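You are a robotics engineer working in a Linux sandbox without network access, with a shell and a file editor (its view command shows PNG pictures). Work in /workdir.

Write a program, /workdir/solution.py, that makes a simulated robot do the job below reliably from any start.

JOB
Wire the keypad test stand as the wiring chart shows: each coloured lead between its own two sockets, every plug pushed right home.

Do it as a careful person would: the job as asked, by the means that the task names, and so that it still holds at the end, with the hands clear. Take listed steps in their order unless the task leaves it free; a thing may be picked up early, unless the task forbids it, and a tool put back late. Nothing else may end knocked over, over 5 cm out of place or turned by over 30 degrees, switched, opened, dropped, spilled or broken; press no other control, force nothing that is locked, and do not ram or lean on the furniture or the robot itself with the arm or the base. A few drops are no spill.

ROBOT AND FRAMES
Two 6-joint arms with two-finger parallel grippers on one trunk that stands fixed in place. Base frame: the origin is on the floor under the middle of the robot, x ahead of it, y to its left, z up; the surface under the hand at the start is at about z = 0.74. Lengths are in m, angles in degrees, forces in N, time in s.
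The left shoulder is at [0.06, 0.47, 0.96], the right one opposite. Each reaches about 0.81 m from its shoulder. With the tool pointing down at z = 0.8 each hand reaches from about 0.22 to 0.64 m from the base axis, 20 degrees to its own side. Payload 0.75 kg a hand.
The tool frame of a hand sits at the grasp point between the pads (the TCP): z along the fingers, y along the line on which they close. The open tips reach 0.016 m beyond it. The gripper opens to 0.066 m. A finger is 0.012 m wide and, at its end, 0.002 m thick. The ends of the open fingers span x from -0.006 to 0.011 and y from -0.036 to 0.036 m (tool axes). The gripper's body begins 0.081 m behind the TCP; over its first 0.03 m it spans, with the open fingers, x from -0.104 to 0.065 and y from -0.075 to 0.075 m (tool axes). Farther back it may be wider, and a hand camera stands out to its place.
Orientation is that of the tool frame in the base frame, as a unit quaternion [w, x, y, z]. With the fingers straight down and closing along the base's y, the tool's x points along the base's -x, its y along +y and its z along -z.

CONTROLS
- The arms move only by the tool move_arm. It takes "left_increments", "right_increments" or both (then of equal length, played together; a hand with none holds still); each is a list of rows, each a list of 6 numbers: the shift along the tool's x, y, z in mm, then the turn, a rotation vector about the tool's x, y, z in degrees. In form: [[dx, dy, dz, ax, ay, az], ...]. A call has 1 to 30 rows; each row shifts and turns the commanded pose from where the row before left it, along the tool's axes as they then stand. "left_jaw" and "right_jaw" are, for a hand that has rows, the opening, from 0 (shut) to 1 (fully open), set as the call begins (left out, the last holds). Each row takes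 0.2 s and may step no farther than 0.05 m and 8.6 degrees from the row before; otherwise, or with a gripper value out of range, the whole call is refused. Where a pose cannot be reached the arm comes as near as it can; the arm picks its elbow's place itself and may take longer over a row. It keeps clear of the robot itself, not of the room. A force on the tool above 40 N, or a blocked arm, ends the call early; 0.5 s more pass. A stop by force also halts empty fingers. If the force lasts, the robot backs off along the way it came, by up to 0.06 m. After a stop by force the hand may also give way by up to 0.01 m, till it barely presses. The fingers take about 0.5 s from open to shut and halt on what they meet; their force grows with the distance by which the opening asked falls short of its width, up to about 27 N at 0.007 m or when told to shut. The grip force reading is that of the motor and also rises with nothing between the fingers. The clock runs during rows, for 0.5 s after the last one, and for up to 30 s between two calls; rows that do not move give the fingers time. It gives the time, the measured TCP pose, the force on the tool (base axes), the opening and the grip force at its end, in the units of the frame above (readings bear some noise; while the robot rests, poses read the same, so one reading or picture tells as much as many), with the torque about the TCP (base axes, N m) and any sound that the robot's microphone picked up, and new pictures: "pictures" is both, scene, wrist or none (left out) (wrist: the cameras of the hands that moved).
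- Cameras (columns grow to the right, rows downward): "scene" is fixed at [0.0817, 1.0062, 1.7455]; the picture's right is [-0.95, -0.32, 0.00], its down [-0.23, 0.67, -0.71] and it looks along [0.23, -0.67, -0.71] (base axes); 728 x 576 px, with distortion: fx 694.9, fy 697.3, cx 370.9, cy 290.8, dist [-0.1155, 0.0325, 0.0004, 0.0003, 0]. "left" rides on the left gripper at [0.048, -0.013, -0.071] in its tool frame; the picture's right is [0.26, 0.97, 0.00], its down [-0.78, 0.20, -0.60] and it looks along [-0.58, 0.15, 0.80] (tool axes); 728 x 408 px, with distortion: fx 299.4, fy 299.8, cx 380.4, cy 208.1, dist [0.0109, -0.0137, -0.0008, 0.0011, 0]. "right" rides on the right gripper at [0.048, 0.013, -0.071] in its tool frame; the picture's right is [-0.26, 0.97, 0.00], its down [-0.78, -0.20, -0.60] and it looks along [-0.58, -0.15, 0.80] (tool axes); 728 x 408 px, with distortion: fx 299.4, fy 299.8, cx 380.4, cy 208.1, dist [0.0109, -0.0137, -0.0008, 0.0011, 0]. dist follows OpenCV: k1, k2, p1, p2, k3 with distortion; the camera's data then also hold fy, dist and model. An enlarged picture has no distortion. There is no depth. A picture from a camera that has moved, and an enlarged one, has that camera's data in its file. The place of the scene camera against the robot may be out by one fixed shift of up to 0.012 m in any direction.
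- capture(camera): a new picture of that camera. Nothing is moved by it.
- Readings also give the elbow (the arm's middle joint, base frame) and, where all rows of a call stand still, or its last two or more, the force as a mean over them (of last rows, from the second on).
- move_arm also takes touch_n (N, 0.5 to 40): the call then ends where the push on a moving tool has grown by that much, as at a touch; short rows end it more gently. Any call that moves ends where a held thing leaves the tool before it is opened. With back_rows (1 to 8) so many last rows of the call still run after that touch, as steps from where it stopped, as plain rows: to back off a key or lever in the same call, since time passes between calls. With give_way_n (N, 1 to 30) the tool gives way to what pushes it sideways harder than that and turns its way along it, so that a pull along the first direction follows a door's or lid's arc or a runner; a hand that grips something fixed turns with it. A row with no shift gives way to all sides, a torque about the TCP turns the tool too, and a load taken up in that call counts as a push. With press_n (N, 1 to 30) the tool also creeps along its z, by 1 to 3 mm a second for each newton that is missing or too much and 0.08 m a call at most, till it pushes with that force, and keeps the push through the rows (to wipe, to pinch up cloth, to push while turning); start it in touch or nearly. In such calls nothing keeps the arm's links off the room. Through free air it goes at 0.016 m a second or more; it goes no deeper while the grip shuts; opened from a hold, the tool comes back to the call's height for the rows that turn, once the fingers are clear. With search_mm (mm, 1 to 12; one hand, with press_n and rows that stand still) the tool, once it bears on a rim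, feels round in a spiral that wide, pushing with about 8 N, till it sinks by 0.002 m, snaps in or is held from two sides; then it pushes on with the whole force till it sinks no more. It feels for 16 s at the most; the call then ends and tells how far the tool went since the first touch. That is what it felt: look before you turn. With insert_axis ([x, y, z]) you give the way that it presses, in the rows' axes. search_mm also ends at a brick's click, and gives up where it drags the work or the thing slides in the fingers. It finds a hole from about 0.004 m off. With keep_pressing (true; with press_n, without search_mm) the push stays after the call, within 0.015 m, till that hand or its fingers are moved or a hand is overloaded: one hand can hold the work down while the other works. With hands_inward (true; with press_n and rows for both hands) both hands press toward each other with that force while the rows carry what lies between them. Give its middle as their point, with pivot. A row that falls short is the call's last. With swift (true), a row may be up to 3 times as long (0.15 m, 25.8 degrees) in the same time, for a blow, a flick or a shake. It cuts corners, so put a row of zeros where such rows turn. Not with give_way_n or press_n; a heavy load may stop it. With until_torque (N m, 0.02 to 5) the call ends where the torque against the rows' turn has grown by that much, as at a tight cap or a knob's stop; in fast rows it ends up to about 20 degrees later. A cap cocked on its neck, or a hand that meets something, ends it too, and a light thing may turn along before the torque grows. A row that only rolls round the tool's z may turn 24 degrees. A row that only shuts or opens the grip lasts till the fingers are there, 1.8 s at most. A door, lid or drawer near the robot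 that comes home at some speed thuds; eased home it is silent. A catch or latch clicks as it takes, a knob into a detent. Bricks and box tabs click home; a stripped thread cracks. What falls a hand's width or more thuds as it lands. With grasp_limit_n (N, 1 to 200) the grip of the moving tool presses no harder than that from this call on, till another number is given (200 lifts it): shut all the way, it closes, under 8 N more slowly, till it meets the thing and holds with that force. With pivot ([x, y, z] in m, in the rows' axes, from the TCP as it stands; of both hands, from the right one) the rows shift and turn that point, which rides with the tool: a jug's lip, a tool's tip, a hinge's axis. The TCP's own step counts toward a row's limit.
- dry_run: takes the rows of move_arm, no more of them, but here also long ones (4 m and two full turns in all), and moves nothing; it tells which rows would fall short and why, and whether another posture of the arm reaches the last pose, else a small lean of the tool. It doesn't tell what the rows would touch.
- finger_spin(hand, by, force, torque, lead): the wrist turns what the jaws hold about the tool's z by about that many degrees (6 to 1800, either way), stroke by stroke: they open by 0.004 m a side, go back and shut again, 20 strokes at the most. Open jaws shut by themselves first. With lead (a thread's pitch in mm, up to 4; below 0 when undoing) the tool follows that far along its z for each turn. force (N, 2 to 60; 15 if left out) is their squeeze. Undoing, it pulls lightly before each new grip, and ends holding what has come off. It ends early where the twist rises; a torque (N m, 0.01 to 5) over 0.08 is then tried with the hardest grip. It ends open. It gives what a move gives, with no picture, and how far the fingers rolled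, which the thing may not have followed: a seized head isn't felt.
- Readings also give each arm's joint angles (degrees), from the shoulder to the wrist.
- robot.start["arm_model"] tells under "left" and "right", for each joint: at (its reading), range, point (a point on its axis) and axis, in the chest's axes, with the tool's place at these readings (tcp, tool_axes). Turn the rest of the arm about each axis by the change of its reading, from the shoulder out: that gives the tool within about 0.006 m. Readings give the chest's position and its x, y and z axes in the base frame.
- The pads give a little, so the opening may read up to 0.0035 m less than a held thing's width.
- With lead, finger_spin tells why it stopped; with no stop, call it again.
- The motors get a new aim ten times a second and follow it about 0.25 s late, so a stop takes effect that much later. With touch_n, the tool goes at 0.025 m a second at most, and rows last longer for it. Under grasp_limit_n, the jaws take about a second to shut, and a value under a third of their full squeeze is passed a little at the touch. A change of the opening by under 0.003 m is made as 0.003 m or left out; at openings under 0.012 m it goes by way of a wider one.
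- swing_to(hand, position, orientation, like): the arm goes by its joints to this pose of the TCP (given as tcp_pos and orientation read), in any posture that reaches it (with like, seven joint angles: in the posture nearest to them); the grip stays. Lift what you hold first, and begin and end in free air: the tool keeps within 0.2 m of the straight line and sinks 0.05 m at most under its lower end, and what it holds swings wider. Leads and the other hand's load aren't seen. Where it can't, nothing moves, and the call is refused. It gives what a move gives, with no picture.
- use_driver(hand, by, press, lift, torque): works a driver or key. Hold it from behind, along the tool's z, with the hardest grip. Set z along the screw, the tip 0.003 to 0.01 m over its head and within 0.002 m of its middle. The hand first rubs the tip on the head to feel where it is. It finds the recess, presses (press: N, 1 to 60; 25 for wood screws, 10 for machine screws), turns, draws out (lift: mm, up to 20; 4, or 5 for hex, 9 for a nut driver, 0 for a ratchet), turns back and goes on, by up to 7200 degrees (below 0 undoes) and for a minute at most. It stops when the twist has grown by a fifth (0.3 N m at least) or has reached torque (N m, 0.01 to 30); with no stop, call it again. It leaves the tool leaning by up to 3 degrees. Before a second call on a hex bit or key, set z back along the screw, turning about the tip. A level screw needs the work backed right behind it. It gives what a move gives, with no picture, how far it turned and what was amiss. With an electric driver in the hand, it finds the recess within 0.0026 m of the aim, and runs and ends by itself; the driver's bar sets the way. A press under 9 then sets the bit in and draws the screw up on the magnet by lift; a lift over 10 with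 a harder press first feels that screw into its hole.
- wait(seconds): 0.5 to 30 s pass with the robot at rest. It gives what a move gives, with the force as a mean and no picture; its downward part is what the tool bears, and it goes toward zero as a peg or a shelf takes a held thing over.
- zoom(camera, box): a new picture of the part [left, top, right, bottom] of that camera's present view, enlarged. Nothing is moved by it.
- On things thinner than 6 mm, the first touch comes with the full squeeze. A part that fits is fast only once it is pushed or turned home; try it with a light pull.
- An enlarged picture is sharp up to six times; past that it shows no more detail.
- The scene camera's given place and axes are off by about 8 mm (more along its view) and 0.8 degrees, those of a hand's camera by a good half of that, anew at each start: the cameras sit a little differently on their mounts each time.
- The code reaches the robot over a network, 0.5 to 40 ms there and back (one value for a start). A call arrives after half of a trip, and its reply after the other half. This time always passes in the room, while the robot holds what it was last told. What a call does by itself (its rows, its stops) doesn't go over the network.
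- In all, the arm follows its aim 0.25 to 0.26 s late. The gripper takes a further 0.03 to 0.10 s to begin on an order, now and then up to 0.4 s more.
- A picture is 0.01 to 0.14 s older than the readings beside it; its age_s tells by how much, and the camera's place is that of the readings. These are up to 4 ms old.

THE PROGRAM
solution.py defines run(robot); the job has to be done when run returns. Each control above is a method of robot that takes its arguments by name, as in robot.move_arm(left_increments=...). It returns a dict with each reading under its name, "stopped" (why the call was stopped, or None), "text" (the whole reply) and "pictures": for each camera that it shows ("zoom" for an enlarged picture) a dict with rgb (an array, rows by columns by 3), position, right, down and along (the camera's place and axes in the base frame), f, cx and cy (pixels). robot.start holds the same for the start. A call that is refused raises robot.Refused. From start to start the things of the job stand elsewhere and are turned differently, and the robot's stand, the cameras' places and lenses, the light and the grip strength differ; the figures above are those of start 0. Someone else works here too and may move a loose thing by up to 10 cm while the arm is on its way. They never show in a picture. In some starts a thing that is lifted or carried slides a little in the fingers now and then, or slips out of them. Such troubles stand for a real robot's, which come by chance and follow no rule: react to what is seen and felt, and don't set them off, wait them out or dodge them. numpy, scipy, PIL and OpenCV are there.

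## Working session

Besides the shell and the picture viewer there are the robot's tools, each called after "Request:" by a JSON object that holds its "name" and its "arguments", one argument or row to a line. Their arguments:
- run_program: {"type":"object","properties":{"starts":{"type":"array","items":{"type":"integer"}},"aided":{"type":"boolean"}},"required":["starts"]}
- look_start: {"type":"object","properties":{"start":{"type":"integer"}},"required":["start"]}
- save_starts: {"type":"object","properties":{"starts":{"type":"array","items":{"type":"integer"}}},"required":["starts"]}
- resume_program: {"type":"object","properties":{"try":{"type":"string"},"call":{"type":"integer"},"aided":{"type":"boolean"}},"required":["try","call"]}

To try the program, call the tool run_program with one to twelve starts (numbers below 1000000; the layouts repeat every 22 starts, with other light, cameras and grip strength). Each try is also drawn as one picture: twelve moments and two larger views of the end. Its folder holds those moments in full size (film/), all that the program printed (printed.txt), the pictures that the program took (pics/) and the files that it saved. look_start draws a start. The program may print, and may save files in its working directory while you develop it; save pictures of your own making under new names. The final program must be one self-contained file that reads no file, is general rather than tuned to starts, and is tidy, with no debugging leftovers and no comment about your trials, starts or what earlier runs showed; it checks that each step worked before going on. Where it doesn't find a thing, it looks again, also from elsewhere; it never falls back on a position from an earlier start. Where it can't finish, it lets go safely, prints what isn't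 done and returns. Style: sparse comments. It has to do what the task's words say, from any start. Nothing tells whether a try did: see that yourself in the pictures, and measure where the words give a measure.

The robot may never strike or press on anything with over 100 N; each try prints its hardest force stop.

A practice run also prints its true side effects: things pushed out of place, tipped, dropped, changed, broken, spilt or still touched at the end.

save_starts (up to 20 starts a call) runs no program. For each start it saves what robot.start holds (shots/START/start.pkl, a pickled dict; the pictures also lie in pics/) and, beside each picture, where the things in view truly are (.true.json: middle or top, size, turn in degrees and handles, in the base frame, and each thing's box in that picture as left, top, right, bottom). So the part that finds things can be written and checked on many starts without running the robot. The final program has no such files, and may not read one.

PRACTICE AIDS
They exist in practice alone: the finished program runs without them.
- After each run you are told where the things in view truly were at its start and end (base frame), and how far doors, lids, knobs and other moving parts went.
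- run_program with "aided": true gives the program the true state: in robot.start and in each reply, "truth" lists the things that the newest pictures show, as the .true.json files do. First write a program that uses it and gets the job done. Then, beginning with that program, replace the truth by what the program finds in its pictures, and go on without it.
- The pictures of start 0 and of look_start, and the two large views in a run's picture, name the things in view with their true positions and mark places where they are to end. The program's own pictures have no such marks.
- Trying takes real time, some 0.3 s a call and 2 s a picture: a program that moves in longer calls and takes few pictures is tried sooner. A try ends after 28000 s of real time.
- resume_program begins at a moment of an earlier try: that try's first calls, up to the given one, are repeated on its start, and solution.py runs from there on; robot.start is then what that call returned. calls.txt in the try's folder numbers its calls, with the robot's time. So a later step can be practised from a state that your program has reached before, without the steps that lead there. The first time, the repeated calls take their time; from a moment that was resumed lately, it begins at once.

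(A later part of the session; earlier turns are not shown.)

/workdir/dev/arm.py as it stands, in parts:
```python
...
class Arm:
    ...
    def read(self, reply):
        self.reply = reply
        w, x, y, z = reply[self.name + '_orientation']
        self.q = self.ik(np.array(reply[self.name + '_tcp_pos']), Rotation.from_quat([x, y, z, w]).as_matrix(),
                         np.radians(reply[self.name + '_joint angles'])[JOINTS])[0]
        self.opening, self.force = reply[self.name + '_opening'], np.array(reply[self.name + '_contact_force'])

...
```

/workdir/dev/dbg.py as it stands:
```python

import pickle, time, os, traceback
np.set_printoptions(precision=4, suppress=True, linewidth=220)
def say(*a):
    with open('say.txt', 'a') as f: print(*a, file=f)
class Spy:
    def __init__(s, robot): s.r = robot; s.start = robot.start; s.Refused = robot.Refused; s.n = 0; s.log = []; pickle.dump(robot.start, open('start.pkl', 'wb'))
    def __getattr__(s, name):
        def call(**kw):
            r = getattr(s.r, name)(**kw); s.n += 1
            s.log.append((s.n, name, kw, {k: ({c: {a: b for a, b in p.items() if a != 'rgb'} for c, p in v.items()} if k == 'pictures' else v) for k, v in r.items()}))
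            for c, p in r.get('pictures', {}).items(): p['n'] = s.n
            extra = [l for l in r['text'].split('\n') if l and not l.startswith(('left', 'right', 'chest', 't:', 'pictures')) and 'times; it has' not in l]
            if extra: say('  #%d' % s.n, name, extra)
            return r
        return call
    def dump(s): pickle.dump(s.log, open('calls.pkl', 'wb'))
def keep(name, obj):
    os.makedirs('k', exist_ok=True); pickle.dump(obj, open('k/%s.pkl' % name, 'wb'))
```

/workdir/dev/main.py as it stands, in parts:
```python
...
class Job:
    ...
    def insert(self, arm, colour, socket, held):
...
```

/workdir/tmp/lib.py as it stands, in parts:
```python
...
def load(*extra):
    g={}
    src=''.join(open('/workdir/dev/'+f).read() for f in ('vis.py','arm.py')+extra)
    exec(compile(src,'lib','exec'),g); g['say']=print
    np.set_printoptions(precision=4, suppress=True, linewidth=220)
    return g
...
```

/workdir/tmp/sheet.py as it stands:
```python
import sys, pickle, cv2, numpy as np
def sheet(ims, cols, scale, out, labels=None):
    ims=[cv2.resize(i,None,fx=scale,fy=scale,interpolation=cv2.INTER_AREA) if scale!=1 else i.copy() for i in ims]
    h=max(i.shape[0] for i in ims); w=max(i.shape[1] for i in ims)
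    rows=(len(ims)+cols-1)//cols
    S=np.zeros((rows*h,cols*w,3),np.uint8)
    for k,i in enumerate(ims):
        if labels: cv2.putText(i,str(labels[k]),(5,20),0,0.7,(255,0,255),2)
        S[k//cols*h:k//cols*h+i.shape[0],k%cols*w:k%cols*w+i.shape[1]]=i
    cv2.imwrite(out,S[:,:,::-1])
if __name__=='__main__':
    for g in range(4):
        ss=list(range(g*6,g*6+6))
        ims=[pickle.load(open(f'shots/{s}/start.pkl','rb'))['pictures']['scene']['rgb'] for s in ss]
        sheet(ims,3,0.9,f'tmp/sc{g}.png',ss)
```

```bash
cd /workdir; sed -i "s/('left', 'right', 'chest', 't:', 'pictures')/('left', 'right', 'chest', 't:', 'pictures', 'stops so far')/" dev/dbg.py
cat > tmp/v.sh <<'E'
#!/bin/bash
# v.sh run from to
sed -n "$2,$3p" /workdir/runs/$1/say.txt | grep -vE "move_arm \['stops so far[^']*'\]$" | sed -E 's/ +/ /g; s/\[ /[/g; s/ \]/]/g; s/\.\]/]/g; s/\. / /g' | cut -c1-${4:-200}
E
chmod +x tmp/v.sh; tmp/v.sh 013_start0 1 85
```

```text
left t 1.4 move 4 q [22 -22 123 0 78 23] mm [0.4 -0.8 0.8] F [1.5 -1.7 0.6] open 0.0659
right t 4.3 move 12 q [63 19 91 -46 47 75] mm [-5.8 2.5 -4.5] F [1.8 3.9 0.3] open 0.0402
mount right [0.3933 -2.6545 3.5267] [-0.0131 -0.2687 0.3707] 113 112
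right t 6.3 move 2 q [67 29 77 -28 58 65] mm [-1.2 -1 0.1] F [-1.3 -3.8 -0.5] open 0.0
found [0, 1, 2, 3, 4, 5, 6, 7, 8, 9, 10]
 rings [380, 556] 861 med 0.30 [-0.0907 -0.2963 -0.3275] [0.0517 -3.1941 0.0766]
refit [0.5106 0.0793 0.7422 0.1434] [[-0.0, -0.0, 0.0, 0.0, -0.0, 0.0], [0.03, 0.16, 0.01, -0.71, -0.22, 0.16]] last [-0.5 -0.8 2.5 -0.4 2.6 0.2]
right t 8.0 move 2 q [66 41 66 -32 51 61] mm [0.3 -1.7 0] F [-3.1 -4.1 -0.4] open 0.0
found [0, 1, 2, 3, 4, 5, 6, 7, 8, 9, 10]
 rings [424, 406] 745 med 0.36 [0.5436 0.7013 -0.2676] [-0.0159 -2.191 0.3512]
refit [0.5161 0.0804 0.7419 0.3927] [[0.0, -0.0, -0.0, 0.0, 0.0, -0.0], [-0.01, 0.43, 0.22, -3.5, -1.55, 1.7]] last [0.1 -0.4 -0 -0 -0.1 0]
right t 10.3 move 6 q [58 37 61 3 83 56] mm [3.9 -3.2 -4] F [0.5 0.5 -1.8] open 0.0659
 plugs black []
 plugs red [(1.25, [-0.103, 0.09], -20)]
 plugs yellow [(1.25, [-0.066, -0.19], 15), (1.25, [-0.092, -0.112], 20)]
 plugs green [(1.24, [-0.069, -0.068], 0)]
 plugs blue []
right t 12.6 move 5 q [33 20 86 12 88 30] mm [-0.1 -2.7 -0.9] F [3.7 2.3 -0.8] open 0.0659
 plugs black [(0.65, [0.144, -0.488], 0)]
 plugs red []
 plugs yellow [(1.23, [-0.094, -0.115], 20)]
 plugs green [(1.12, [-0.075, -0.07], 5)]
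 plugs blue [(1.25, [-0.017, -0.278], -25), (1.25, [-0.057, -0.357], -25)]
right t 14.9 move 5 q [21 -22 123 4 79 19] mm [0 1.3 1.3] F [1.5 1.7 1.1] open 0.0659
left t 17.9 move 12 q [47 -2 120 -47 32 66] mm [-3.3 -0.8 -2.2] F [-1.6 2.2 0.3] open 0.0402
mount left [4.1975 -0.8498 2.8044] [-0.0548 -0.1384 -0.3502] 109 112
left t 19.8 move 2 q [54 6 112 -29 43 58] mm [-1.4 0 -0.1] F [-1.4 2.7 -0.8] open 0.0
found [0, 1, 2, 3, 4, 5, 6, 7, 8, 9, 10]
 rings [451, 475] 878 med 0.42 [-0.2373 -0.5419 -0.397] [0.0446 1.1416 0.0429]
refit [0.5064 0.0907 0.7409 2.0616] [[-0.27, -0.09, -0.26, 1.21, 0.87, -0.1], [0.81, 0.49, 0.3, -3.26, -2.11, 0.96]] last [-0.6 0.2 -0.4 -0 -0.2 0]
left t 21.5 move 2 q [58 17 110 -45 30 71] mm [-2.2 -0.3 -0.6] F [-1.3 1.1 -0.2] open 0.0
found [1, 2, 3, 4, 5, 6, 7, 8, 9, 10]
 rings [466, 463] 907 med 0.35 [-0.1761 -0.3709 -0.1647] [0.0186 0.3109 0.0572]
refit [0.5055 0.0918 0.741 2.2079] [[-0.28, -0.15, -0.3, 1.39, 1.15, -0.18], [0.9, 0.5, 0.26, -3.23, -2.13, 0.88]] last [-0.9 0.3 -0.4 -0.1 -0.2 0]
left t 23.6 move 6 q [61 -3 90 -40 66 61] mm [-2.5 4.7 -1.5] F [-0.4 -0.6 -0.4] open 0.0
wiring {0: 'red', 1: 'black', 2: 'green', 3: 'red', 4: 'green', 5: 'black', 6: 'blue', 7: 'yellow', 8: 'yellow', 9: 'blue'}
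left t 26.7 move 11 q [0 3 112 -0 79 2] mm [1.2 0.5 -3] F [-0.8 -0.4 0.1] open 0.0659
 plugs black [(1.24, [0.041, 0.411], 15), (1.22, [0.061, 0.324], 10)]
 plugs red [(1.08, [-0.064, 0.17], -25), (0.64, [-0.16, 0.488], 75)]
 plugs yellow [(0.74, [-0.168, 0.557], -75), (0.73, [-0.157, 0.574], 90)]
 plugs green [(1.02, [-0.084, 0.607], 75)]
 plugs blue [(0.92, [0.172, 0.257], 95)]
left t 29.4 move 6 q [34 18 90 7 84 34] mm [1.4 -0.8 2.5] F [-2.6 2.1 -0.5] open 0.0659
 plugs black []
 plugs red [(1.25, [-0.101, 0.091], -20), (1.25, [-0.069, 0.176], -20)]
 plugs yellow [(1.15, [-0.092, -0.109], 20)]
 plugs green [(1.09, [-0.074, -0.065], 0)]
 plugs blue []
===== red [0, 3] call 24
left t 30.9 move 1 q [35 20 86 7 85 35] mm [1.4 1 0.6] F [-2.7 2.6 -0.4] open 0.0659
 plugs red [(1.25, [-0.07, 0.176], -20), (1.24, [-0.102, 0.091], -20)]
 options [(np.float64(0.49), [-0.054, 0.17], 0, 'left', 15, True), (np.float64(0.47), [-0.086, 0.085], 3, 'left', 15, True)]
left t 33.4 move 7 q [45 24 112 -14 31 37] mm [0.7 1.2 -0.1] F [-2.2 1.5 1.9] open 0.0402
 plugs red [(1.25, [-0.099, 0.089], -20)]
 pick [-0.0862 0.0844 0.0065] [0.938 -0.345 -0.021] (np.int64(170), 171) blocked 0.37 0.014 0.028
left t 34.7 creep 3 way [-0.76 6.13 -2.64 -0.56 -3.69 0.16] err [-0.01 0.15 -0.25 0.02 0.08 0.28] mm [0.8 -0.7 -0.1] F [-2.5 2.4 1.9] open 0.0281
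left t 35.9 creep 3 way [-0.26 2.69 -0.76 -0.73 -1.9 0.29] err [0.09 -0.2 0.08 0.11 -0.01 -0.03] mm [-0.6 -0.7 1.2] F [-5.6 3 5.3] open 0.0281
 closed 0.0117 27.2 [3.4404 2.2343 0.1243]
left t 38.9 move 8 q [43 34 97 -19 39 57] mm [-0.2 0.5 -0.3] F [-2.7 2.2 0.6] open 0.0117
left t 40.2 creep 3 way [-0.91 0.95 -1.83 0.19 0.09 -1.05] err [-0.03 -0.09 0.19 -0.23 -0.08 0.17] mm [-0 0.9 0.1] F [-3 2 0.7] open 0.0117
 shift [0 -3.2 2.8] 0.5904352
 rings [56] 53 med 0.38 [-2.5685 0.1114 1.25] [-0 -0.0254 0.2099]
 rings [56, 171] 225 med 0.24 [0.6369 0.101 -0.3202] [-0.2709 -0.1597 -0.139]
 held [-9.9201 -0 14.3172] [-0.9612 -0 0.2758] -> (array([-13.2496, -0.2014, 14.6511]), array([-0.9674, -0.0121, 0.2529]), np.int64(102), 104)
 tip [-19.6 3.9 -1] [-0.6 1.6] F [-3 2 0.7] [([0.457, 0.173, 0.775], -91.0, 91)]
left t 41.8 creep 3 way [-0.86 1.96 -4.64 2.6 3.69 -2.79] err [0.11 0.28 -0.34 -0.47 0.18 0.58] mm [0.9 -0.5 -0.7] F [-4.1 2.9 0.6] open 0.0117
 shift [0 -0.2 0.2] 0.74543685
 rings [79] 68 med 0.54 [-0.0633 0.3262 0.403] [0 -0.1119 0.1913]
 held [-13.2496 -0.2014 14.6511] [-0.9674 -0.0121 0.2529] -> (array([-13.1654, -0.2468, 14.5674]), array([-0.9665, -0.0113, 0.2565]), np.int64(103), 105)
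 tip [-8.2 -0.1 -0.5] [0.4 0.1] F [-4.1 2.9 0.6] [([0.468, 0.169, 0.775], -90.0, 90)]
left t 42.9 creep 2 way [-0.66 0.52 -1.19 0.71 0.34 -1.59] err [0.02 0.03 0.05 0.09 -0.09 0.24] mm [-0.4 -0.2 -0.5] F [-3.1 3 0.5] open 0.0117
 tip [-2.4 -0.1 -0.5] [0.3 -0.1] F [-3.1 3 0.5] [([0.474, 0.169, 0.776], -90.0, 90)]
left t 44.0 creep 3 way [-0.46 0.61 -1.3 0.17 0.59 -0.96] err [0.2 -0.13 0.24 -0.21 -0.05 0.04] mm [-1.5 -0.5 0.1] F [-2.7 1.8 1.1] open 0.0117
 tip [2 -0.6 0.1] [-0.3 0.1] F [-2.7 1.8 1.1] [([0.479, 0.169, 0.776], -90.0, 90)]
 push 9 0 3 t 45.1
 tip [6.3 -0.8 0.4] [-0.7 0.2] F [-8.1 -2 -3] [([0.483, 0.169, 0.776], -91.0, 90)]
 push 14 0 2 t 46.0
 tip [8.5 -0.9 0.6] [-0.8 0.3] F [-15.9 -0.1 -2.6] [([0.485, 0.169, 0.776], -91.0, 89)]
 push 19 0 2 t 47.0
 tip [10.1 -1.2 0.7] [-1 0.2] F [-15.7 -3.7 -2.7] [([0.487, 0.17, 0.776], -91.0, 89)]
 #41 move_arm ['heard: snap']
 push 20 1 13 t 50.1
 tip [13.7 -1.4 1.1] [-0.8 0.4] F [-20.8 -2.7 -2.3] snap [([0.49, 0.169, 0.777], -91.0, 89)]
left t 53.7 move 6 q [40 33 86 -14 52 49] mm [-1.7 -0.5 -6.8] F [0.1 0.1 -2.1] open 0.0238
refit [0.507 0.0886 0.7403 1.5157] [[-0.48, 0.12, -0.37, 1.43, 0.58, -0.89], [0.85, 0.56, 0.29, -3.44, -1.87, 1.55]] last [1.3 -1 1.1 0.1 0 0]
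```

```bash
cd /workdir; tmp/v.sh 013_start0 159 257 230
```

```text
===== black [1] call 81
left t 107.2 move 9 q [-4 28 74 -2 94 -2] mm [-4.7 0.7 4.4] F [-4.3 -0.7 -0.8] open 0.0659
 plugs black []
left t 108.4 move 2 q [4 25 79 -0 91 5] mm [0.4 -4.4 -2.1] F [5.1 0 1] open 0.0659
 plugs black []
left t 110.0 move 4 q [-5 1 114 -2 80 -3] mm [-1.5 -3.4 1.1] F [3.3 0.3 0.1] open 0.0659
 plugs black [(0.7, [-0.097, 0.213], 55)]
left t 111.7 move 4 q [23 6 107 4 81 22] mm [-1 -2.8 1.8] F [-2.8 1.9 -0.5] open 0.0659
 plugs black [(1.09, [-0.075, 0.247], 55)]
 options [(np.float64(0.92), [-0.066, 0.261], 1, 'left', 25, True)]
left t 115.2 move 13 q [37 25 113 -36 48 119] mm [-0.9 0.2 1.5] F [0.2 -1.1 1.7] open 0.0398
 plugs black [(0.96, [-0.085, 0.228], 50), (0.67, [-0.066, 0.262], 65)]
left t 116.3 move 1 q [41 24 114 -36 48 117] mm [-1.1 -0.5 0.6] F [2.4 -1.7 -1.3] open 0.0398
 plugs black [(0.99, [-0.082, 0.232], 50), (0.64, [-0.067, 0.262], 65)]
 pick [-0.0712 0.2449 0.0065] [0.643 0.766 0] (np.int64(36), 67) blocked 0.58 0.024 0.021
left t 118.0 creep 4 way [-2.03 4.49 0.65 -3.96 -4.98 2.83] err [-0.15 -0.4 0.3 -0.12 -0.36 -0.4] mm [0.5 0.4 1.6] F [0.5 -0.3 1.3] open 0.0211
left t 119.1 creep 3 way [-0.94 2.84 -0.49 -1.8 -1.78 1.79] err [0.37 -0.48 -0.24 0.6 0.98 -0.32] mm [-0.9 -1.7 4.1] F [-7.6 1.8 12.8] open 0.0218
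left t 120.2 creep 3 way [-0.44 0.62 0.22 -0.72 -1.1 0.41] err [0.45 -0.51 0.06 -0.24 0.44 0.15] mm [-0.3 -2.1 3.7] F [-8.8 -2 22.6] open 0.0222
 closed 0.0043 27.1 [-1.4457 1.6773 1.9065]
TROUBLE the black plug was missed
left t 129.2 move 7 q [40 18 114 -33 54 112] mm [-0.4 1.8 0.3] F [-0.6 0.1 -1.4] open 0.0242
===== black [1] call 94
left t 131.9 move 10 q [19 11 101 3 83 19] mm [-1.4 0.6 -0.1] F [-1.2 -0.9 -2.3] open 0.0655
 plugs black []
left t 132.9 move 1 q [22 6 108 4 81 22] mm [-0.3 1.6 0.8] F [3.7 -1.6 0.4] open 0.0655
 plugs black [(1.05, [-0.066, 0.252], 50)]
 options [(np.float64(1.59), [-0.055, 0.265], 1, 'left', 5, True)]
left t 135.7 move 9 q [23 23 110 -7 46 79] mm [-0.8 -0.8 2.1] F [-0.1 -1.1 0.3] open 0.0398
 plugs black [(0.96, [-0.065, 0.25], 60)]
 pick [-0.0563 0.2622 0.0062] [0.559 0.826 0.075] (np.int64(108), 115) blocked 0.64 0.014 0.028
left t 137.1 creep 3 way [-0.33 5.62 -0.37 -1.49 -4.78 7.11] err [0.06 -0.08 -0.35 0.01 0.3 -0.42] mm [1.5 -1 1.8] F [-3.7 0.6 3.5] open 0.0273
left t 138.4 creep 4 way [-0.27 2.55 0.29 -0.38 -2.71 0.71] err [0.24 -1.61 0.1 -0.03 -0.13 0.31] mm [4.4 -3.6 11] F [-5.7 0.9 22.1] open 0.0265
left t 139.3 creep 2 way [-0.25 1.76 -0.1 0 -0.01 -0.29] err [0.26 -1.11 -0.34 -0.18 0.16 0.44] mm [5 -3.6 9] F [-13.9 3.6 33.8] open 0.0257
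 closed 0.0113 26.6 [3.2211 -2.2548 1.4304]
left t 143.7 move 14 q [27 31 100 -2 48 29] mm [0.2 -2.3 0.5] F [-1.4 0.1 1] open 0.0113
left t 145.0 creep 3 way [-0.8 1.19 -2.16 -0.31 0.82 -0.72] err [0.12 -0.3 0.51 -0.13 -0 0.31] mm [-2.5 0.7 0.3] F [-3.4 1.4 0.1] open 0.0113
 shift [0 -1.2 2.8] 0.8214085
 rings [81] 69 med 0.55 [-2.4555 -0.4934 1.7612] [0 0.0872 0.2318]
 rings [80, 81] 150 med 0.38 [-0.3879 -0.0181 0.3017] [0.4165 0.1093 0.1759]
 held [-11.965 0 11.5363] [-0.9999 -0 0.0137] -> (array([-10.4945, 0.0387, 10.7951]), array([-0.9982, 0.0032, 0.0593]), np.int64(109), 114)
 tip [-27.8 1.1 -0.4] [0.8 -2.9] F [-3.4 1.4 0.1] [([0.45, 0.276, 0.777], -88.0, 86)]
left t 146.7 creep 4 way [-0.59 1.12 -1.84 -1.17 -2.11 -0.55] err [-0.12 0.26 -0.29 -0.1 0.25 -0.38] mm [0.8 0.9 -0.9] F [-3.4 0.7 0.5] open 0.0113
 shift [0 -0.2 0.2] 0.82141596
 rings [81] 63 med 0.58 [0.3211 0.2109 -0.2119] [-0 0.1244 0.2985]
 held [-10.4945 0.0387 10.7951] [-0.9982 0.0032 0.0593] -> (array([-10.5623, 0.0366, 10.8244]), array([-0.9985, 0.0019, 0.0546]), np.int64(109), 116)
 tip [-7.8 1.1 -1.1] [0 -0.1] F [-3.4 0.7 0.5] [([0.469, 0.277, 0.775], -90.0, 88)]
left t 147.7 creep 2 way [-0.26 0.63 -1.48 0.2 0.7 -0.43] err [0.06 -0.02 0.02 -0.19 0.1 0.06] mm [-0.4 0.2 0] F [-3.8 1.5 0.8] open 0.0113
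 tip [-2.4 0.2 0] [-0.1 -0] F [-3.8 1.5 0.8] [([0.475, 0.276, 0.776], -90.0, 88)]
left t 148.8 creep 3 way [-0.36 0.75 -1.43 0.23 0.58 -0.4] err [0.04 -0.11 0.24 0.24 0.32 -0.26] mm [-2.6 0.2 -0.2] F [-7.5 2.2 3.9] open 0.0113
 tip [0.8 0.2 -0.4] [-0.1 -0.5] F [-7.5 2.2 3.9] [([0.478, 0.276, 0.776], -90.0, 88)]
left t 151.1 move 5 q [28 31 102 -3 45 29] mm [-1.1 -0.3 -2.7] F [2.9 -1 -1] open 0.0113
left t 152.6 creep 4 way [-0.73 0.78 -2.17 -0.11 0.63 -0.38] err [-0.09 -0.46 0.28 0.03 0.2 0.15] mm [-0.8 1.1 2.4] F [-2.8 1.3 1] open 0.0113
 shift [0 0.4 0] 0.82487905
 rings [80] 69 med 0.48 [0.1776 0.0183 0.0401] [0 0.0231 0.145]
 rings [80, 106] 172 med 0.38 [-0.8101 -0.0778 0.6701] [0.1939 -0.0445 -0.2689]
 held [-10.5623 0.0366 10.8244] [-0.9985 0.0019 0.0546] -> (array([-10.5388, -0.0016, 10.7223]), array([-0.9987, 0.0009, 0.0504]), np.int64(110), 116)
 tip [-22.2 0.7 3.1] [0.1 0.3] F [-2.8 1.3 1] [([0.455, 0.276, 0.778], -90.0, 89)]
left t 154.2 creep 3 way [-0.77 2.2 -3.5 0.29 1.5 -1.07] err [0.28 -0.15 0.2 -0.38 -0.43 0.82] mm [0 -1.4 0.5] F [-2.9 1.4 1.1] open 0.0113
 shift [0 -0.2 0.2] 0.83190495
 rings [81] 60 med 0.60 [0.7557 0.229 -0.5377] [0 -0.0428 0.171]
 held [-10.5388 -0.0016 10.7223] [-0.9987 0.0009 0.0504] -> (array([-10.5885, 0.0168, 10.8127]), array([-0.9988, -0.0001, 0.0487]), np.int64(109), 115)
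 tip [-8.1 -0.8 -0] [0.4 0.5] F [-2.9 1.4 1.1] [([0.469, 0.275, 0.776], -90.0, 89)]
left t 155.2 creep 2 way [-0.58 0.94 -1.9 0.41 1.42 -1.31] err [-0.02 0.17 -0.16 0.04 0.32 0.09] mm [-0.5 0.3 -0.7] F [-2.8 1.2 0] open 0.0113
 tip [-2.5 0.4 -0.9] [0.1 -0.3] F [-2.8 1.2 0] [([0.474, 0.276, 0.776], -90.0, 88)]
left t 156.1 creep 2 way [-0.28 0.56 -1.26 -0.01 0.36 -0.42] err [0.01 -0.11 0.11 0.21 0 -0.68] mm [-0.7 -0.4 0.4] F [-5.1 1.1 2.4] open 0.0109
 tip [2.8 -0.6 0.3] [-0.6 -0.1] F [-5.1 1.1 2.4] [([0.479, 0.275, 0.776], -91.0, 89)]
 push 9 0 3 t 157.2
 tip [7 -0.3 0.8] [-0.6 0.4] F [-10.9 -0.5 -1.5] [([0.484, 0.276, 0.777], -91.0, 88)]
 push 14 0 2 t 158.2
 tip [8.9 -0.7 0.4] [-0.6 -0.1] F [-17.6 -1 -0.6] [([0.485, 0.276, 0.777], -91.0, 88)]
 push 19 0 2 t 159.1
 tip [10 -0.8 0.6] [-0.6 -0.1] F [-24.5 0.4 -1.3] [([0.486, 0.275, 0.777], -90.0, 88)]
 push 20 1 13 t 162.2
 tip [11.4 -0.8 0.5] [-0 -0.3] F [-29 -1 0.2] [([0.488, 0.275, 0.777], -90.0, 88)]
 push 24 1 14 t 165.5
 tip [11.5 -0.8 0.5] [0.3 -0.3] F [-32.9 -0.6 -2.1] [([0.488, 0.275, 0.777], -90.0, 88)]
 #123 move_arm ['stops so far: 1, the hardest at 40 N', 'stopped in row 12 (left hand): the force on the tool passed its limit at 40 N (the readings are from after the stop); the commanded pose is now the measured one']
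TROUBLE stopped in row 12 (left hand): the force on the tool passed its limit at 40 N (the readings are from after the stop); the commanded pose is now the measured one
left t 170.9 move 6 q [25 30 90 -2 59 26] mm [-1.9 1.2 -4.9] F [-0.1 -0.1 -1.7] open 0.0242
===== black [1] call 125
left t 172.4 move 4 q [18 12 99 3 83 19] mm [2.2 0.7 -1.5] F [4.1 -0.7 0] open 0.0659
 plugs black []
left t 173.7 move 2 q [22 5 108 4 80 22] mm [0.6 1.8 -0.1] F [2.9 -1.3 -0.4] open 0.0659
 plugs black []
left t 175.3 move 4 q [3 24 80 -0 90 4] mm [0.2 2.2 0] F [-4.6 0 -0.5] open 0.0659
 plugs black [(0.91, [-0.022, 0.166], 0)]
 options [(np.float64(1.16), [-0.005, 0.166], 1, 'left', 15, True)]
left t 177.8 move 8 q [32 27 105 -15 36 44] mm [-1.3 -0.5 0.4] F [-2.6 1 0.7] open 0.0402
 plugs black [(0.66, [-0.02, 0.201], 5)]
TROUBLE the black plug is not where it was seen
left t 180.1 move 5 q [33 21 106 -15 41 44] mm [1.4 0.5 -3] F [3 -1.1 -1.1] open 0.0402
```

```bash
cd /workdir; f() { tmp/v.sh $1 $2 $3 ${4:-170} | grep -E "tip|push|held|#|closed|pick|options|TROUBLE|shift"; }; echo s0 yellow; f 013_start0 393 440; echo s7 green; f 013_start7 166 201; echo s7 black; f 013_start7 286 305; echo s14; f 013_start14 170 191
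```

```text
s0 yellow
 options [(np.float64(0.64), [-0.076, -0.106], 7, 'right', 20, True), (np.float64(0.36), [-0.05, -0.186], 8, 'right', 20, True)]
 pick [-0.05 -0.1897 0.0041] [0.964 0.266 -0.018] (np.int64(171), 172) blocked 0.17 0.014 0.028
 closed 0.0113 27.0 [1.1866 1.2529 -1.3287]
 shift [0 -2.4 -3.2] 0.76435584
 held [-11.2444 -0 14.7893] [-0.9329 -0 0.3601] -> (array([-10.3206, 0.0138, 15.303]), array([-0.9393, -0.0021, 0.3432]), np.int64(101), 103)
 tip [-18.7 1.3 0.8] [-0.5 1.1] F [-2.6 -3.2 1] [([0.458, -0.062, 0.776], -91.0, 91)]
 shift [0 -0.2 0.2] 0.7125615
 held [-10.3206 0.0138 15.303] [-0.9393 -0.0021 0.3432] -> (array([-10.2729, 0.0244, 15.239]), array([-0.9388, -0.0028, 0.3446]), np.int64(103), 104)
 tip [-9.9 0.4 0.1] [-0.7 -0.5] F [-3.1 -4.3 0.8] [([0.466, -0.062, 0.776], -90.0, 90)]
 tip [-3 0.5 -1.3] [0.1 -0.1] F [-3.1 -3.2 0.2] [([0.474, -0.063, 0.775], -90.0, 90)]
 tip [1.8 0.4 -0.7] [0.2 -0] F [-6.8 -5.4 1.7] [([0.478, -0.063, 0.776], -90.0, 90)]
 push 9 0 4 t 251.2
 tip [7.4 -0.2 0.3] [0.2 0.3] F [-10 -1.6 -4] [([0.484, -0.063, 0.777], -89.0, 88)]
 push 14 0 2 t 252.1
 tip [9.4 -0 0.4] [0.5 0.2] F [-18.4 -4.8 -1.8] [([0.485, -0.063, 0.777], -89.0, 88)]
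 push 19 0 3 t 253.2
 tip [10.5 0 0] [0.5 -0] F [-25.5 -5.1 -1.7] [([0.486, -0.063, 0.777], -89.0, 87)]
 #199 move_arm ['stops so far: 2, the hardest at 40 N', 'stopped in row 5 (right hand): the arm was blocked; the commanded pose is now the measured one']
TROUBLE stopped in row 5 (right hand): the arm was blocked; the commanded pose is now the measured one
s7 green
 options [(np.float64(0.65), [-0.067, -0.065], 4, 'left', 15, True)]
 pick [-0.068 -0.0646 0.005] [0.728 -0.685 -0.021] (np.int64(169), 185) blocked 0.12 0.018 0.028
 closed 0.011 33.1 [-0.3396 -1.5143 -0.5292]
 shift [0 0 -0.8] 0.9050623
 held [-15.4091 0 15.3848] [-0.9585 -0 0.2852] -> (array([-16.5157, -0.0801, 15.8668]), array([-0.9671, -0.0027, 0.2542]), np.int64(98), 108)
 tip [-18.2 1.2 -0.5] [0.3 1.9] F [-2.9 2 0.6] [([0.457, 0.128, 0.775], -89.0, 92)]
 shift [0 0.2 0.2] 0.86612505
 held [-16.5157 -0.0801 15.8668] [-0.9671 -0.0027 0.2542] -> (array([-16.578 , -0.0687, 15.9029]), array([-0.9679, -0.0028, 0.2513]), np.int64(103), 111)
 tip [-8.6 0.4 -0.6] [0.2 0.1] F [-3 1.7 0.6] [([0.467, 0.127, 0.776], -90.0, 90)]
 tip [-2.7 0.5 -0.5] [-0.1 -0.1] F [-3.2 2.9 0] [([0.473, 0.128, 0.776], -90.0, 89)]
 tip [1.7 -0.9 -0.3] [-0.1 -0.2] F [-3.1 3.9 0.4] [([0.478, 0.126, 0.776], -90.0, 89)]
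 push 9 0 4 t 128.1
 tip [5.1 0.3 -0.5] [-0.3 -0.1] F [-10.7 0.4 -4.4] [([0.481, 0.127, 0.777], -91.0, 89)]
 push 14 0 2 t 129.0
 tip [8.1 0.2 0.4] [-0.1 0.2] F [-15.1 2.2 -1.8] [([0.484, 0.127, 0.777], -92.0, 88)]
 push 19 0 2 t 129.9
 tip [9.4 0.6 0.4] [-0.3 0] F [-24.8 2.7 -0.9] [([0.485, 0.127, 0.777], -92.0, 87)]
 push 20 1 13 t 133.0
 tip [10.3 -0 0.1] [-0.3 -0.3] F [-25.2 3.6 2.6] [([0.486, 0.127, 0.777], -91.0, 87)]
 #102 move_arm ['stops so far: 1', 'stopped in row 11 (left hand): the arm was blocked; the commanded pose is now the measured one']
TROUBLE stopped in row 11 (left hand): the arm was blocked; the commanded pose is now the measured one
s7 black
 tip [-1.9 0.5 0.1] [0.1 -0] F [-3.1 3.1 1.1] [([0.473, 0.086, 0.777], -90.0, 89)]
 tip [3.1 -0 -0.6] [0.1 0.1] F [-3.3 3.1 0.1] [([0.478, 0.085, 0.777], -90.0, 89)]
 push 9 0 4 t 189.7
 tip [5.9 -0 -0.3] [-0 0.1] F [-9.9 1.3 -4.2] [([0.481, 0.085, 0.777], -90.0, 88)]
 push 14 0 2 t 190.6
 tip [8.6 0.7 0.4] [-0 0.2] F [-16.6 2.2 -1.7] [([0.484, 0.086, 0.778], -91.0, 87)]
 push 19 0 2 t 191.5
 tip [10.1 0.3 0.4] [-0.2 0.2] F [-25 4.7 -0.5] [([0.485, 0.085, 0.778], -90.0, 86)]
 push 20 1 13 t 194.6
 tip [14.6 0.4 -0.3] [-0.2 0.2] F [-21.6 0.4 -2.9] [([0.488, 0.085, 0.777], -90.0, 88)]
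 #140 move_arm ['heard: snap', 'stops so far: 2', 'stopped in row 9 (left hand): the arm was blocked; the commanded pose is now the measured one']
TROUBLE stopped in row 9 (left hand): the arm was blocked; the commanded pose is now the measured one
s14
 held [-15.0136 -0 15.4467] [-0.9625 0 0.2714] -> (array([-16.001 , -0.0535, 16.007]), array([-0.9749, -0.0108, 0.2224]), np.int64(97), 105)
 tip [-18.9 -0.5 0.7] [-0 3.2] F [-2.3 2.5 0.8] [([0.407, 0.077, 0.776], -90.0, 91)]
 shift [0 -0.2 -0.2] 0.79231673
 held [-16.001 -0.0535 16.007] [-0.9749 -0.0108 0.2224] -> (array([-16.12 , -0.0453, 16.1471]), array([-0.9758, -0.0118, 0.2183]), np.int64(103), 106)
 tip [-8.3 0.2 0.6] [0.6 0.5] F [-3.2 3 0.7] [([0.417, 0.077, 0.778], -90.0, 88)]
 tip [-3 0.5 -1.1] [0 -0.1] F [-3.2 3.2 0.1] [([0.423, 0.078, 0.777], -91.0, 87)]
 tip [2.7 -0.3 -0.2] [-0.1 -0.3] F [-2.9 1.9 1] [([0.429, 0.077, 0.778], -91.0, 87)]
 push 9 0 4 t 113.4
 tip [5.5 0.4 -0] [-0.4 -0.2] F [-11.1 1.6 -2.8] [([0.431, 0.078, 0.778], -92.0, 87)]
 push 14 0 2 t 114.4
 tip [7.9 0.5 -0.2] [-0.7 -0.1] F [-18.2 2.3 -1.3] [([0.434, 0.078, 0.778], -92.0, 86)]
 push 19 0 2 t 115.3
 tip [8.2 0.7 -0.2] [-0.5 -0.1] F [-22.3 2.7 -2.5] [([0.434, 0.078, 0.778], -92.0, 86)]
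 push 20 1 12 t 118.2
 tip [9.7 0.3 -0.2] [-1.1 -0.2] F [-23.4 1.9 -0.5] [([0.435, 0.078, 0.778], -92.0, 86)]
 #97 move_arm ['stops so far: 1', 'stopped in row 8 (left hand): the arm was blocked; the commanded pose is now the measured one']
TROUBLE stopped in row 8 (left hand): the arm was blocked; the commanded pose is now the measured one
```

View /workdir/runs/013_start0/film.png

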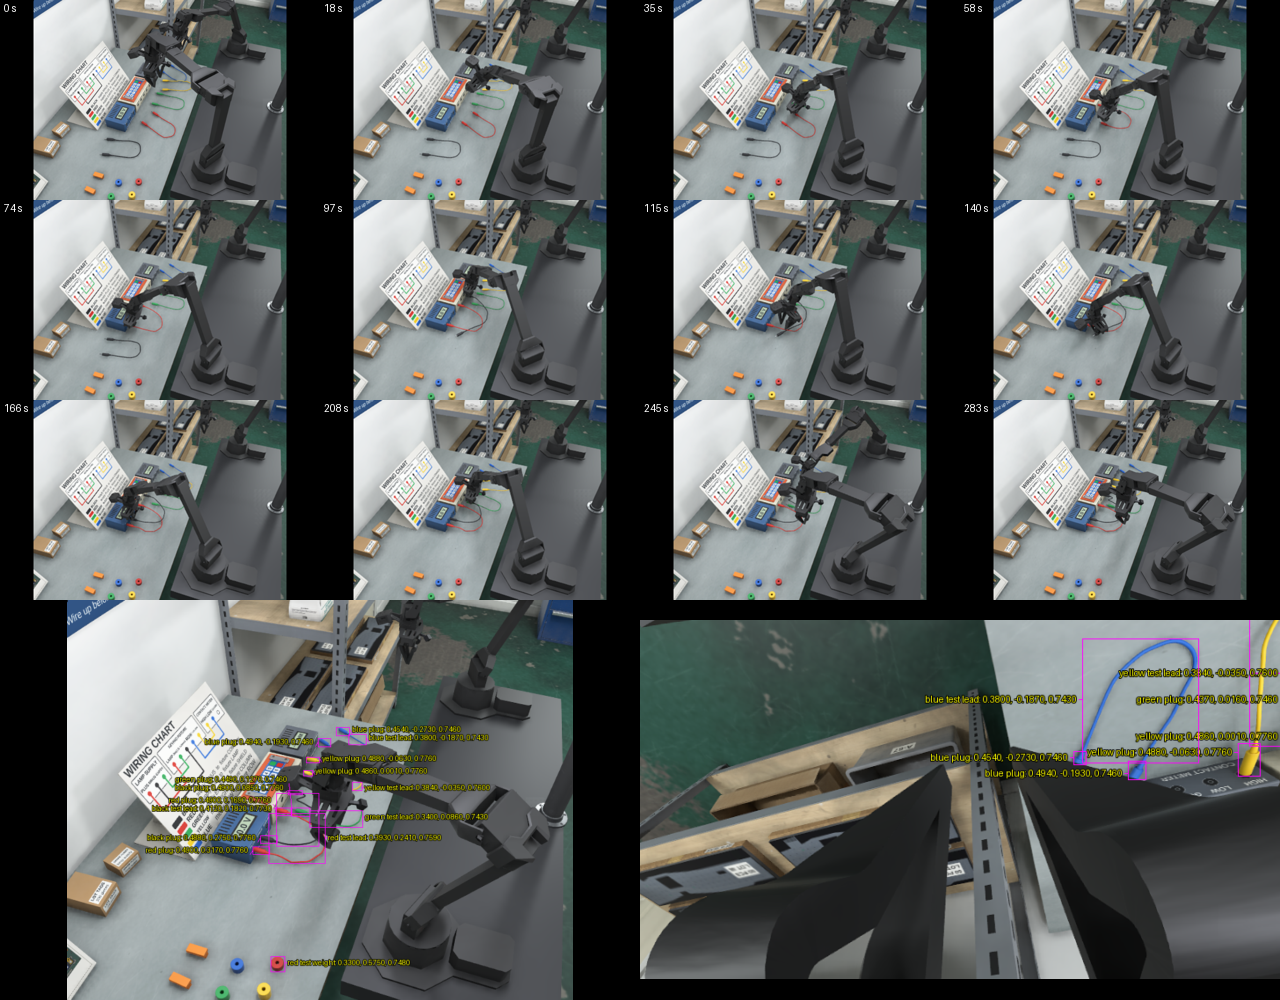

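```bash
cd /workdir; mkdir -p dev/v1; cp dev/*.py dev/v1/; cat > tmp/b1.py <<'E'
import sys; sys.path.insert(0,'/workdir/tmp')
from lib import *
from scipy.spatial.transform import Rotation as Rot
for run in sys.argv[1:]:
    log=pickle.load(open(f'/workdir/runs/{run}/calls.pkl','rb')); st=pickle.load(open(f'/workdir/runs/{run}/start.pkl','rb'))
    def pose(r,h):
        w,x,y,z=r[h+'_orientation']; return np.array(r[h+'_tcp_pos']),Rot.from_quat([x,y,z,w])
    cmd={h:pose(st,h) for h in ('left','right')}; last=st
    for n,name,kw,r in log:
        if name!='move_arm': continue
        h='left' if 'left_increments' in kw else 'right'
        p,R=cmd[h]; pm,Rm=pose(r,h); p0,R0=pose(last,h); d=[];a=[]
        for row in kw[h+'_increments']:
            p=p+R.apply(np.array(row[:3])/1000); R=R*Rot.from_rotvec(np.radians(row[3:]))
            d.append(np.linalg.norm(p-p0)*1000); a.append(np.degrees((R*R0.inv()).magnitude()))
        cmd[h]=(pm,Rm) if r['stopped'] else (p,R)
        if r['stopped'] or (len(d)>10 and max(d)<60 and max(d)>15):
            print(run[4:],n,h[0],np.round(d).astype(int).tolist(),'ang %.1f'%max(a),'moved %.1f'%(np.linalg.norm(pm-p0)*1000),(r['stopped'] or '')[:48], r.get('heard',''))
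        last=r
E
python tmp/b1.py 013_start0 013_start7 013_start14 013_start15
```

```text
start0 60 l [41, 38, 38, 37, 37, 37, 45, 45, 45, 45, 45, 41] ang 5.8 moved 3.9  snap
start0 121 l [47, 42, 42, 42, 43, 43, 48, 53, 53, 51, 51, 51, 47] ang 6.6 moved 1.4  
start0 123 l [63, 59, 56, 56, 57, 58, 58, 65, 72, 72, 70, 69, 69, 63] ang 8.8 moved 0.3 stopped in row 12 (left hand): the force on the  
start0 199 r [84, 88, 92, 92, 87, 81, 81, 78, 76, 76, 82, 88, 88, 86, 84] ang 7.7 moved 2.0 stopped in row 5 (right hand): the arm was block 
start0 219 r [93, 97, 101, 101, 96, 90, 90, 87, 85, 85, 91, 97, 97, 95, 93] ang 8.4 moved 0.7 stopped in row 4 (right hand): the arm was block 
start7 62 l [38, 36, 36, 34, 33, 33, 41, 41, 41, 43, 43, 38] ang 5.7 moved 4.7  snap
start7 81 l [48, 43, 43, 43, 44, 44, 53, 53, 52, 52, 52, 48] ang 6.1 moved 1.7  
start7 102 l [72, 80, 74, 74, 75, 77, 77, 82, 87, 87, 85, 84, 84, 80] ang 8.3 moved 1.8 stopped in row 11 (left hand): the arm was block 
start7 140 l [78, 87, 80, 80, 82, 84, 84, 90, 95, 95, 93, 91, 91, 87] ang 8.1 moved 1.8 stopped in row 9 (left hand): the arm was blocke snap
start7 163 l [42, 40, 40, 38, 38, 38, 46, 46, 47, 48, 48, 42] ang 5.8 moved 2.1  
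start7 164 l [46, 51, 48, 48, 47, 47, 47, 55, 55, 55, 56, 56, 51] ang 6.9 moved 1.7  snap
start14 59 l [41, 39, 39, 38, 37, 37, 43, 43, 44, 45, 45, 41] ang 5.9 moved 4.4  snap
start14 97 l [79, 87, 81, 81, 82, 84, 84, 93, 93, 91, 90, 90, 87] ang 8.8 moved 3.5 stopped in row 8 (left hand): the arm was blocke 
start14 120 l [12, 15] ang 1.0 moved 0.3 stopped in row 2 (left hand): the force on the t 
start14 129 l [9, 12] ang 0.7 moved 0.3 stopped in row 2 (left hand): the force on the t 
start14 138 l [9, 12] ang 0.5 moved 0.2 stopped in row 2 (left hand): the force on the t 
start15 79 l [51, 48, 46, 46, 45, 47, 47, 52, 58, 58, 57, 57, 57, 51] ang 6.8 moved 3.7  snap
start15 107 l [2, 2, 2, 2, 3, 3, 4, 4, 4, 5, 5, 6, 6, 7, 7, 8, 9, 9, 10, 10, 11, 11, 12, 12, 13, 13, 14, 14, 15, 16] ang 135.2 moved 15.3  
start15 110 l [2, 1, 3, 5, 7, 9, 11, 13, 15, 17, 19, 21, 23, 25, 27, 29, 31] ang 129.3 moved 29.5  
start15 219 l [42, 37, 37, 36, 37, 37, 42, 48, 48, 47, 47, 47, 42] ang 5.8 moved 3.4  snap
start15 290 r [100, 105, 110, 110, 104, 98, 98, 93, 90, 90, 97, 104, 104, 102, 100] ang 8.7 moved 1.6 stopped in row 3 (right hand): the arm was block 
```

```bash
cd /workdir; cat > tmp/ins.py <<'E'
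import re,sys
for run in sys.argv[1:]:
    L=open(f'/workdir/runs/{run}/say.txt').read().split('\n'); cur=None;out=[]
    for i,l in enumerate(L):
        if l.startswith('====='): 
            if out: print(run[4:],cur,' | '.join(out))
            cur=l[6:].split(' call')[0]; out=[]
        if l.startswith('   push'):
            t=L[i+1]; n=[float(v) for v in re.findall(r'-?\d+\.?\d*',t)]
            out.append('%s: %.1f F%.0f %s%s'%(l.split()[1],n[0],-n[5],'y%+d p%+d'%(n[-2]+90,n[-1]-90) if len(n)>8 else '',' SNAP' if 'snap' in t else ''))
    if out: print(run[4:],cur,' | '.join(out))
E
python tmp/ins.py 013_start0 013_start7 013_start14 013_start15
```

```text
start0 red [0, 3] 9: 6.3 F8 y-1 p+0 | 14: 8.5 F16 y-1 p-1 | 19: 10.1 F16 y-1 p-1 | 20: 13.7 F21 y-1 p-1 SNAP
start0 red [0] 9: 5.8 F8 y+0 p-2 | 14: 9.2 F17 y+0 p-3 | 19: 11.4 F24 y+0 p-2 | 20: 15.3 F23 y+0 p-2 SNAP
start0 black [1, 5] 9: 8.3 F8 y-1 p-2 | 14: 13.0 F17 y-1 p-2 | 19: 14.8 F27 y-1 p-2 SNAP
start0 black [1] 9: 7.0 F11 y-1 p-2 | 14: 8.9 F18 y-1 p-2 | 19: 10.0 F24 y+0 p-2 | 20: 11.4 F29 y+0 p-2 | 24: 11.5 F33 y+0 p-2
start0 yellow [7, 8] 9: 7.4 F10 y+1 p-2 | 14: 9.4 F18 y+1 p-2 | 19: 10.5 F26 y+1 p-3
start0 yellow [7, 8] 9: 7.3 F8 y+0 p+0 | 14: 9.2 F17 y+1 p-1 | 19: 10.4 F21 y+1 p-2
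start7 red [0, 3] 9: 4.4 F9 y+0 p-2 | 14: 7.5 F16 y-1 p-4 | 19: 8.4 F25 y+0 p-4 | 20: 10.0 F22 y+0 p-2 | 24: 11.1 F29 y+0 p-2 | 27: 16.1 F26 y+0 p-2 SNAP
start7 red [0] 9: 4.5 F9 y+0 p-1 | 14: 7.8 F15 y+1 p-3 | 19: 9.9 F23 y+1 p-3 | 20: 14.5 F17 y+0 p-2 SNAP
start7 green [2, 4] 9: 4.3 F9 y+0 p-1 | 14: 7.7 F16 y-1 p-3 | 19: 9.1 F24 y+0 p-3 | 20: 10.6 F25 y-1 p-1 | 24: 14.5 F23 y-1 p-2 SNAP
start7 green [4] 9: 5.1 F11 y-1 p-1 | 14: 8.1 F15 y-2 p-2 | 19: 9.4 F25 y-2 p-3 | 20: 10.3 F25 y-1 p-3
start7 black [1, 5] 9: 5.9 F10 y+0 p-2 | 14: 8.6 F17 y-1 p-3 | 19: 10.1 F25 y+0 p-4 | 20: 14.6 F22 y+0 p-2
start7 black [1, 5] 9: 6.2 F8 y+0 p-1 | 14: 8.6 F13 y+0 p-1 | 19: 10.1 F23 y+0 p-2 | 20: 12.2 F24 y+0 p-2 | 24: 13.9 F25 y+0 p-2 SNAP
start14 red [0, 3] 9: 7.4 F10 y+0 p-2 | 14: 10.1 F18 y+0 p-2 | 19: 14.0 F23 y+0 p-2 SNAP
start14 red [0] 9: 6.5 F9 y+0 p-3 | 14: 8.8 F19 y+1 p-3 | 19: 9.6 F23 y+1 p-3 | 20: 14.1 F20 y+0 p-2 SNAP
start14 green [2, 4] 9: 6.0 F8 y-1 p-1 | 14: 9.5 F18 y-1 p-1 | 19: 13.2 F21 y-1 p-1 SNAP
start14 green [4] 9: 5.5 F11 y-2 p-3 | 14: 7.9 F18 y-2 p-4 | 19: 8.2 F22 y-2 p-4 | 20: 9.7 F23 y-2 p-4
start15 red [0, 3] 9: 5.6 F7 y-1 p+1 | 14: 8.8 F16 y-1 p+0 | 19: 13.1 F18 y+0 p-1 SNAP
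start15 red [3] 9: 6.8 F7 y-1 p-1 | 14: 8.8 F16 y-1 p-1 | 19: 10.1 F21 y-1 p-1 | 20: 13.9 F20 y-1 p-1 SNAP
start15 black [1, 5] 9: 7.3 F12 y+0 p-2 | 14: 8.8 F22 y+0 p-3 | 19: 9.3 F24 y+0 p-3 | 20: 14.6 F18 y+0 p-2 SNAP
start15 black [1] 9: 25.3 F10 y+23 p-86
start15 green [2, 4] 9: 5.2 F9 y-1 p-2 | 14: 7.7 F18 y-1 p-3 | 19: 10.0 F18 y+0 p-2 | 20: 13.4 F19 y+0 p-2 SNAP
start15 green [4] 9: 6.8 F7 y-1 p-3 | 14: 8.2 F20 y-1 p-3 | 19: 9.1 F24 y-1 p-4 | 20: 10.7 F24 y-1 p-3 | 24: 11.0 F26 y-1 p-3 | 27: 15.8 F24 y-1 p-2 SNAP
start15 yellow [7, 8] 9: 6.8 F9 y-1 p+0 | 14: 10.0 F17 y-1 p-1 | 19: 14.1 F22 y-1 p-1 SNAP
start15 yellow [8] 9: 4.9 F9 y+1 p+0 | 14: 7.4 F14 y+1 p-2 | 19: 7.9 F21 y+1 p-2
```

```bash
cd /workdir; tmp/v.sh 013_start14 237 256 220; echo; tmp/v.sh 013_start0 258 300 200 | grep -vE "rings"; python - <<'E'
import pickle
for run in ('013_start7','013_start14'):
    log=pickle.load(open(f'/workdir/runs/{run}/calls.pkl','rb'))
    seen=set()
    for n,name,kw,r in log[100:]:
        for t in r.get('truth',[]):
            if t['name'].endswith('plug') and t['centre'][2]>0.77: seen.add((t['name'],tuple(t['centre']),t['yaw'],t['tilt']))
    print(sorted(s for s in seen if s[0][:3]=='red'))
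E
```

```text
===== black [1, 5] call 113
left t 150.8 move 12 q [10 -1 114 5 79 11] mm [-0.3 -2.8 4.4] F [-0.3 0 -1] open 0.0658
 plugs black [(1.24, [-0.071, 0.371], -5)]
left t 152.1 move 2 q [2 -9 124 3 77 3] mm [1.5 -2.7 0.8] F [2.6 -0.6 0.5] open 0.0658
 plugs black [(1.24, [-0.074, 0.372], -5)]
 options [(np.float64(1.11), [-0.054, 0.369], 1, 'left', 10, True), (np.float64(2.04), [-0.054, 0.369], 5, 'left', 10, True)]
left t 154.3 move 6 q [11 9 135 2 24 8] mm [2 -3.6 1] F [0.7 -0.9 1.2] open 0.0398
 plugs black [(1.24, [-0.073, 0.366], -5)]
 pick [-0.0552 0.3644 0.0028] [0.989 -0.104 0.109] (np.int64(191), 191) blocked 0.01 0.018 0.028
left t 155.8 creep 4 way [0.8 8.31 -0.34 -3.85 -7.33 3.37] err [0.18 -0.06 -0.23 1.51 0.08 -1.38] mm [1.1 -2.9 1] F [-1.3 0.5 1.4] open 0.0278
left t 157.1 creep 4 way [-0.25 3.73 -0.45 -2.2 -3.06 2.04] err [0.47 -0.95 0.18 -0.53 0.59 1.01] mm [-0.5 -1.9 4.5] F [-12.6 0.2 23.2] open 0.0276
 #120 move_arm ['stops so far: 2, the hardest at 41 N', 'stopped in row 2 (left hand): the force on the tool passed its limit at 41 N (the readings are from after the stop); the commanded pose is now the measured one']
TROUBLE stopped in row 2 (left hand): the force on the tool passed its limit at 41 N (the readings are from after the stop); the commanded pose is now the measured one

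===== green [2, 4] call 131
left t 181.7 move 4 q [16 9 103 3 82 17] mm [-0.3 1.4 -1.9] F [-0.2 0.8 -1.1] open 0.0659
 plugs green [(1.05, [-0.069, 0.022], 0)]
left t 182.9 move 2 q [22 6 108 4 80 22] mm [-0.1 -1.5 -1.1] F [3.4 -0.6 -0.1] open 0.0659
 plugs green [(1.02, [-0.079, 0.022], 0)]
 options [(np.float64(0.95), [-0.052, 0.022], 2, 'left', 15, True), (np.float64(0.57), [-0.052, 0.022], 4, 'left', 15, True)]
left t 185.8 move 9 q [50 37 87 -18 47 62] mm [3.5 -0.1 -0.4] F [-2.2 2 1.4] open 0.0402
 plugs green [(1.05, [-0.072, 0.02], 5)]
 pick [-0.0572 0.0219 0.0059] [0.999 0.042 -0.023] (np.int64(132), 148) blocked 0.28 0.021 0.028
left t 187.1 creep 3 way [0.32 4.07 -0.64 -0.49 -1.95 4.06] err [0.02 -0.33 0.2 0.11 0.3 -0.12] mm [-1 0.8 1.9] F [-2.5 3.3 2.1] open 0.0281
left t 188.4 creep 4 way [-0.44 2.71 -1.05 -0.51 -1.85 0.32] err [0.2 0.15 -0.44 0.25 0.8 -0.09] mm [-1.5 -1 0.3] F [-4.6 2.8 3.2] open 0.0277
 closed 0.0117 27.4 [0.5455 -1.5146 -0.7746]
left t 191.2 move 7 q [47 38 90 -20 42 62] mm [0.6 1.6 0.3] F [-2.1 3.6 1.1] open 0.0117
left t 192.4 creep 2 way [-0.94 1.46 -2.95 1.38 1.55 -1.99] err [0.25 0.17 -0.34 -0.72 0.42 0.95] mm [0.3 -0.8 0.3] F [-3.5 2.9 0.2] open 0.0117
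 shift [0 0 0.4] 0.7633584
 held [-18.7047 0 16.0476] [-0.9591 -0 0.2832] -> (array([-21.3212, -0.049 , 17.1313]), array([-0.9706, -0.0037, 0.2406]), np.int64(78), 80)
 tip [-18 -1.1 0.3] [-0.1 2.9] F [-3.5 2.9 0.2] [([0.458, 0.126, 0.776], -90.0, 92)]
left t 193.8 creep 2 way [-1.77 1.52 -4.01 4.51 3.59 -5.26] err [0.09 -0.03 -0.04 0.74 0.02 -0.52] mm [-1.8 -1.9 0.1] F [-3.5 2.3 0.4] open 0.0117
 shift [0 -0.2 0.2] 0.79613763
 held [-21.3212 -0.049 17.1313] [-0.9706 -0.0037 0.2406] -> (array([-21.385 , -0.0621, 17.1887]), array([-0.9709, -0.0046, 0.2396]), np.int64(73), 80)
 tip [-11 -2 -0.4] [-0.1 -0.3] F [-3.5 2.3 0.4] [([0.465, 0.125, 0.777], -90.0, 89)]
left t 195.0 creep 3 way [-0.65 0.91 -1.75 -0.45 0.88 -0.48] err [0.27 0.31 -0.67 0.4 0.83 -0.3] mm [-1.9 -2.5 -0.1] F [-3.8 2.9 -0.2] open 0.0117
 tip [-4 -2.6 -0.4] [-0.2 -0.5] F [-3.8 2.9 -0.2] [([0.472, 0.124, 0.777], -90.0, 89)]
left t 196.3 creep 4 way [-0.71 0.36 -0.64 -0.18 -0.29 -0.38] err [0.34 -0.26 0.72 -0.24 -0.65 0.28] mm [-2.9 -1.3 -0.7] F [-4.2 1.7 0.2] open 0.0117
 tip [0.7 -1.5 -0.6] [-0.3 0.2] F [-4.2 1.7 0.2] [([0.477, 0.126, 0.776], -90.0, 89)]
left t 198.6 move 5 q [47 39 88 -17 45 59] mm [1.2 -0.8 -3.9] F [3.2 -2.9 -1.2] open 0.0117
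[('red plug', (0.49, 0.169, 0.776), -90.0, 90), ('red plug', (0.49, 0.317, 0.775), -92.0, 93), ('red plug', (0.49, 0.317, 0.775), -91.0, 91), ('red plug', (0.49, 0.317, 0.775), -91.0, 92), ('red plug', (0.49, 0.317, 0.775), -91.0, 93), ('red plug', (0.49, 0.317, 0.776), -90.0, 89), ('red plug', (0.49, 0.317, 0.776), -90.0, 90), ('red plug', (0.49, 0.317, 0.776), -89.0, 89)]
[('red plug', (0.44, 0.119, 0.776), -90.0, 90), ('red plug', (0.44, 0.267, 0.776), -90.0, 90)]
```

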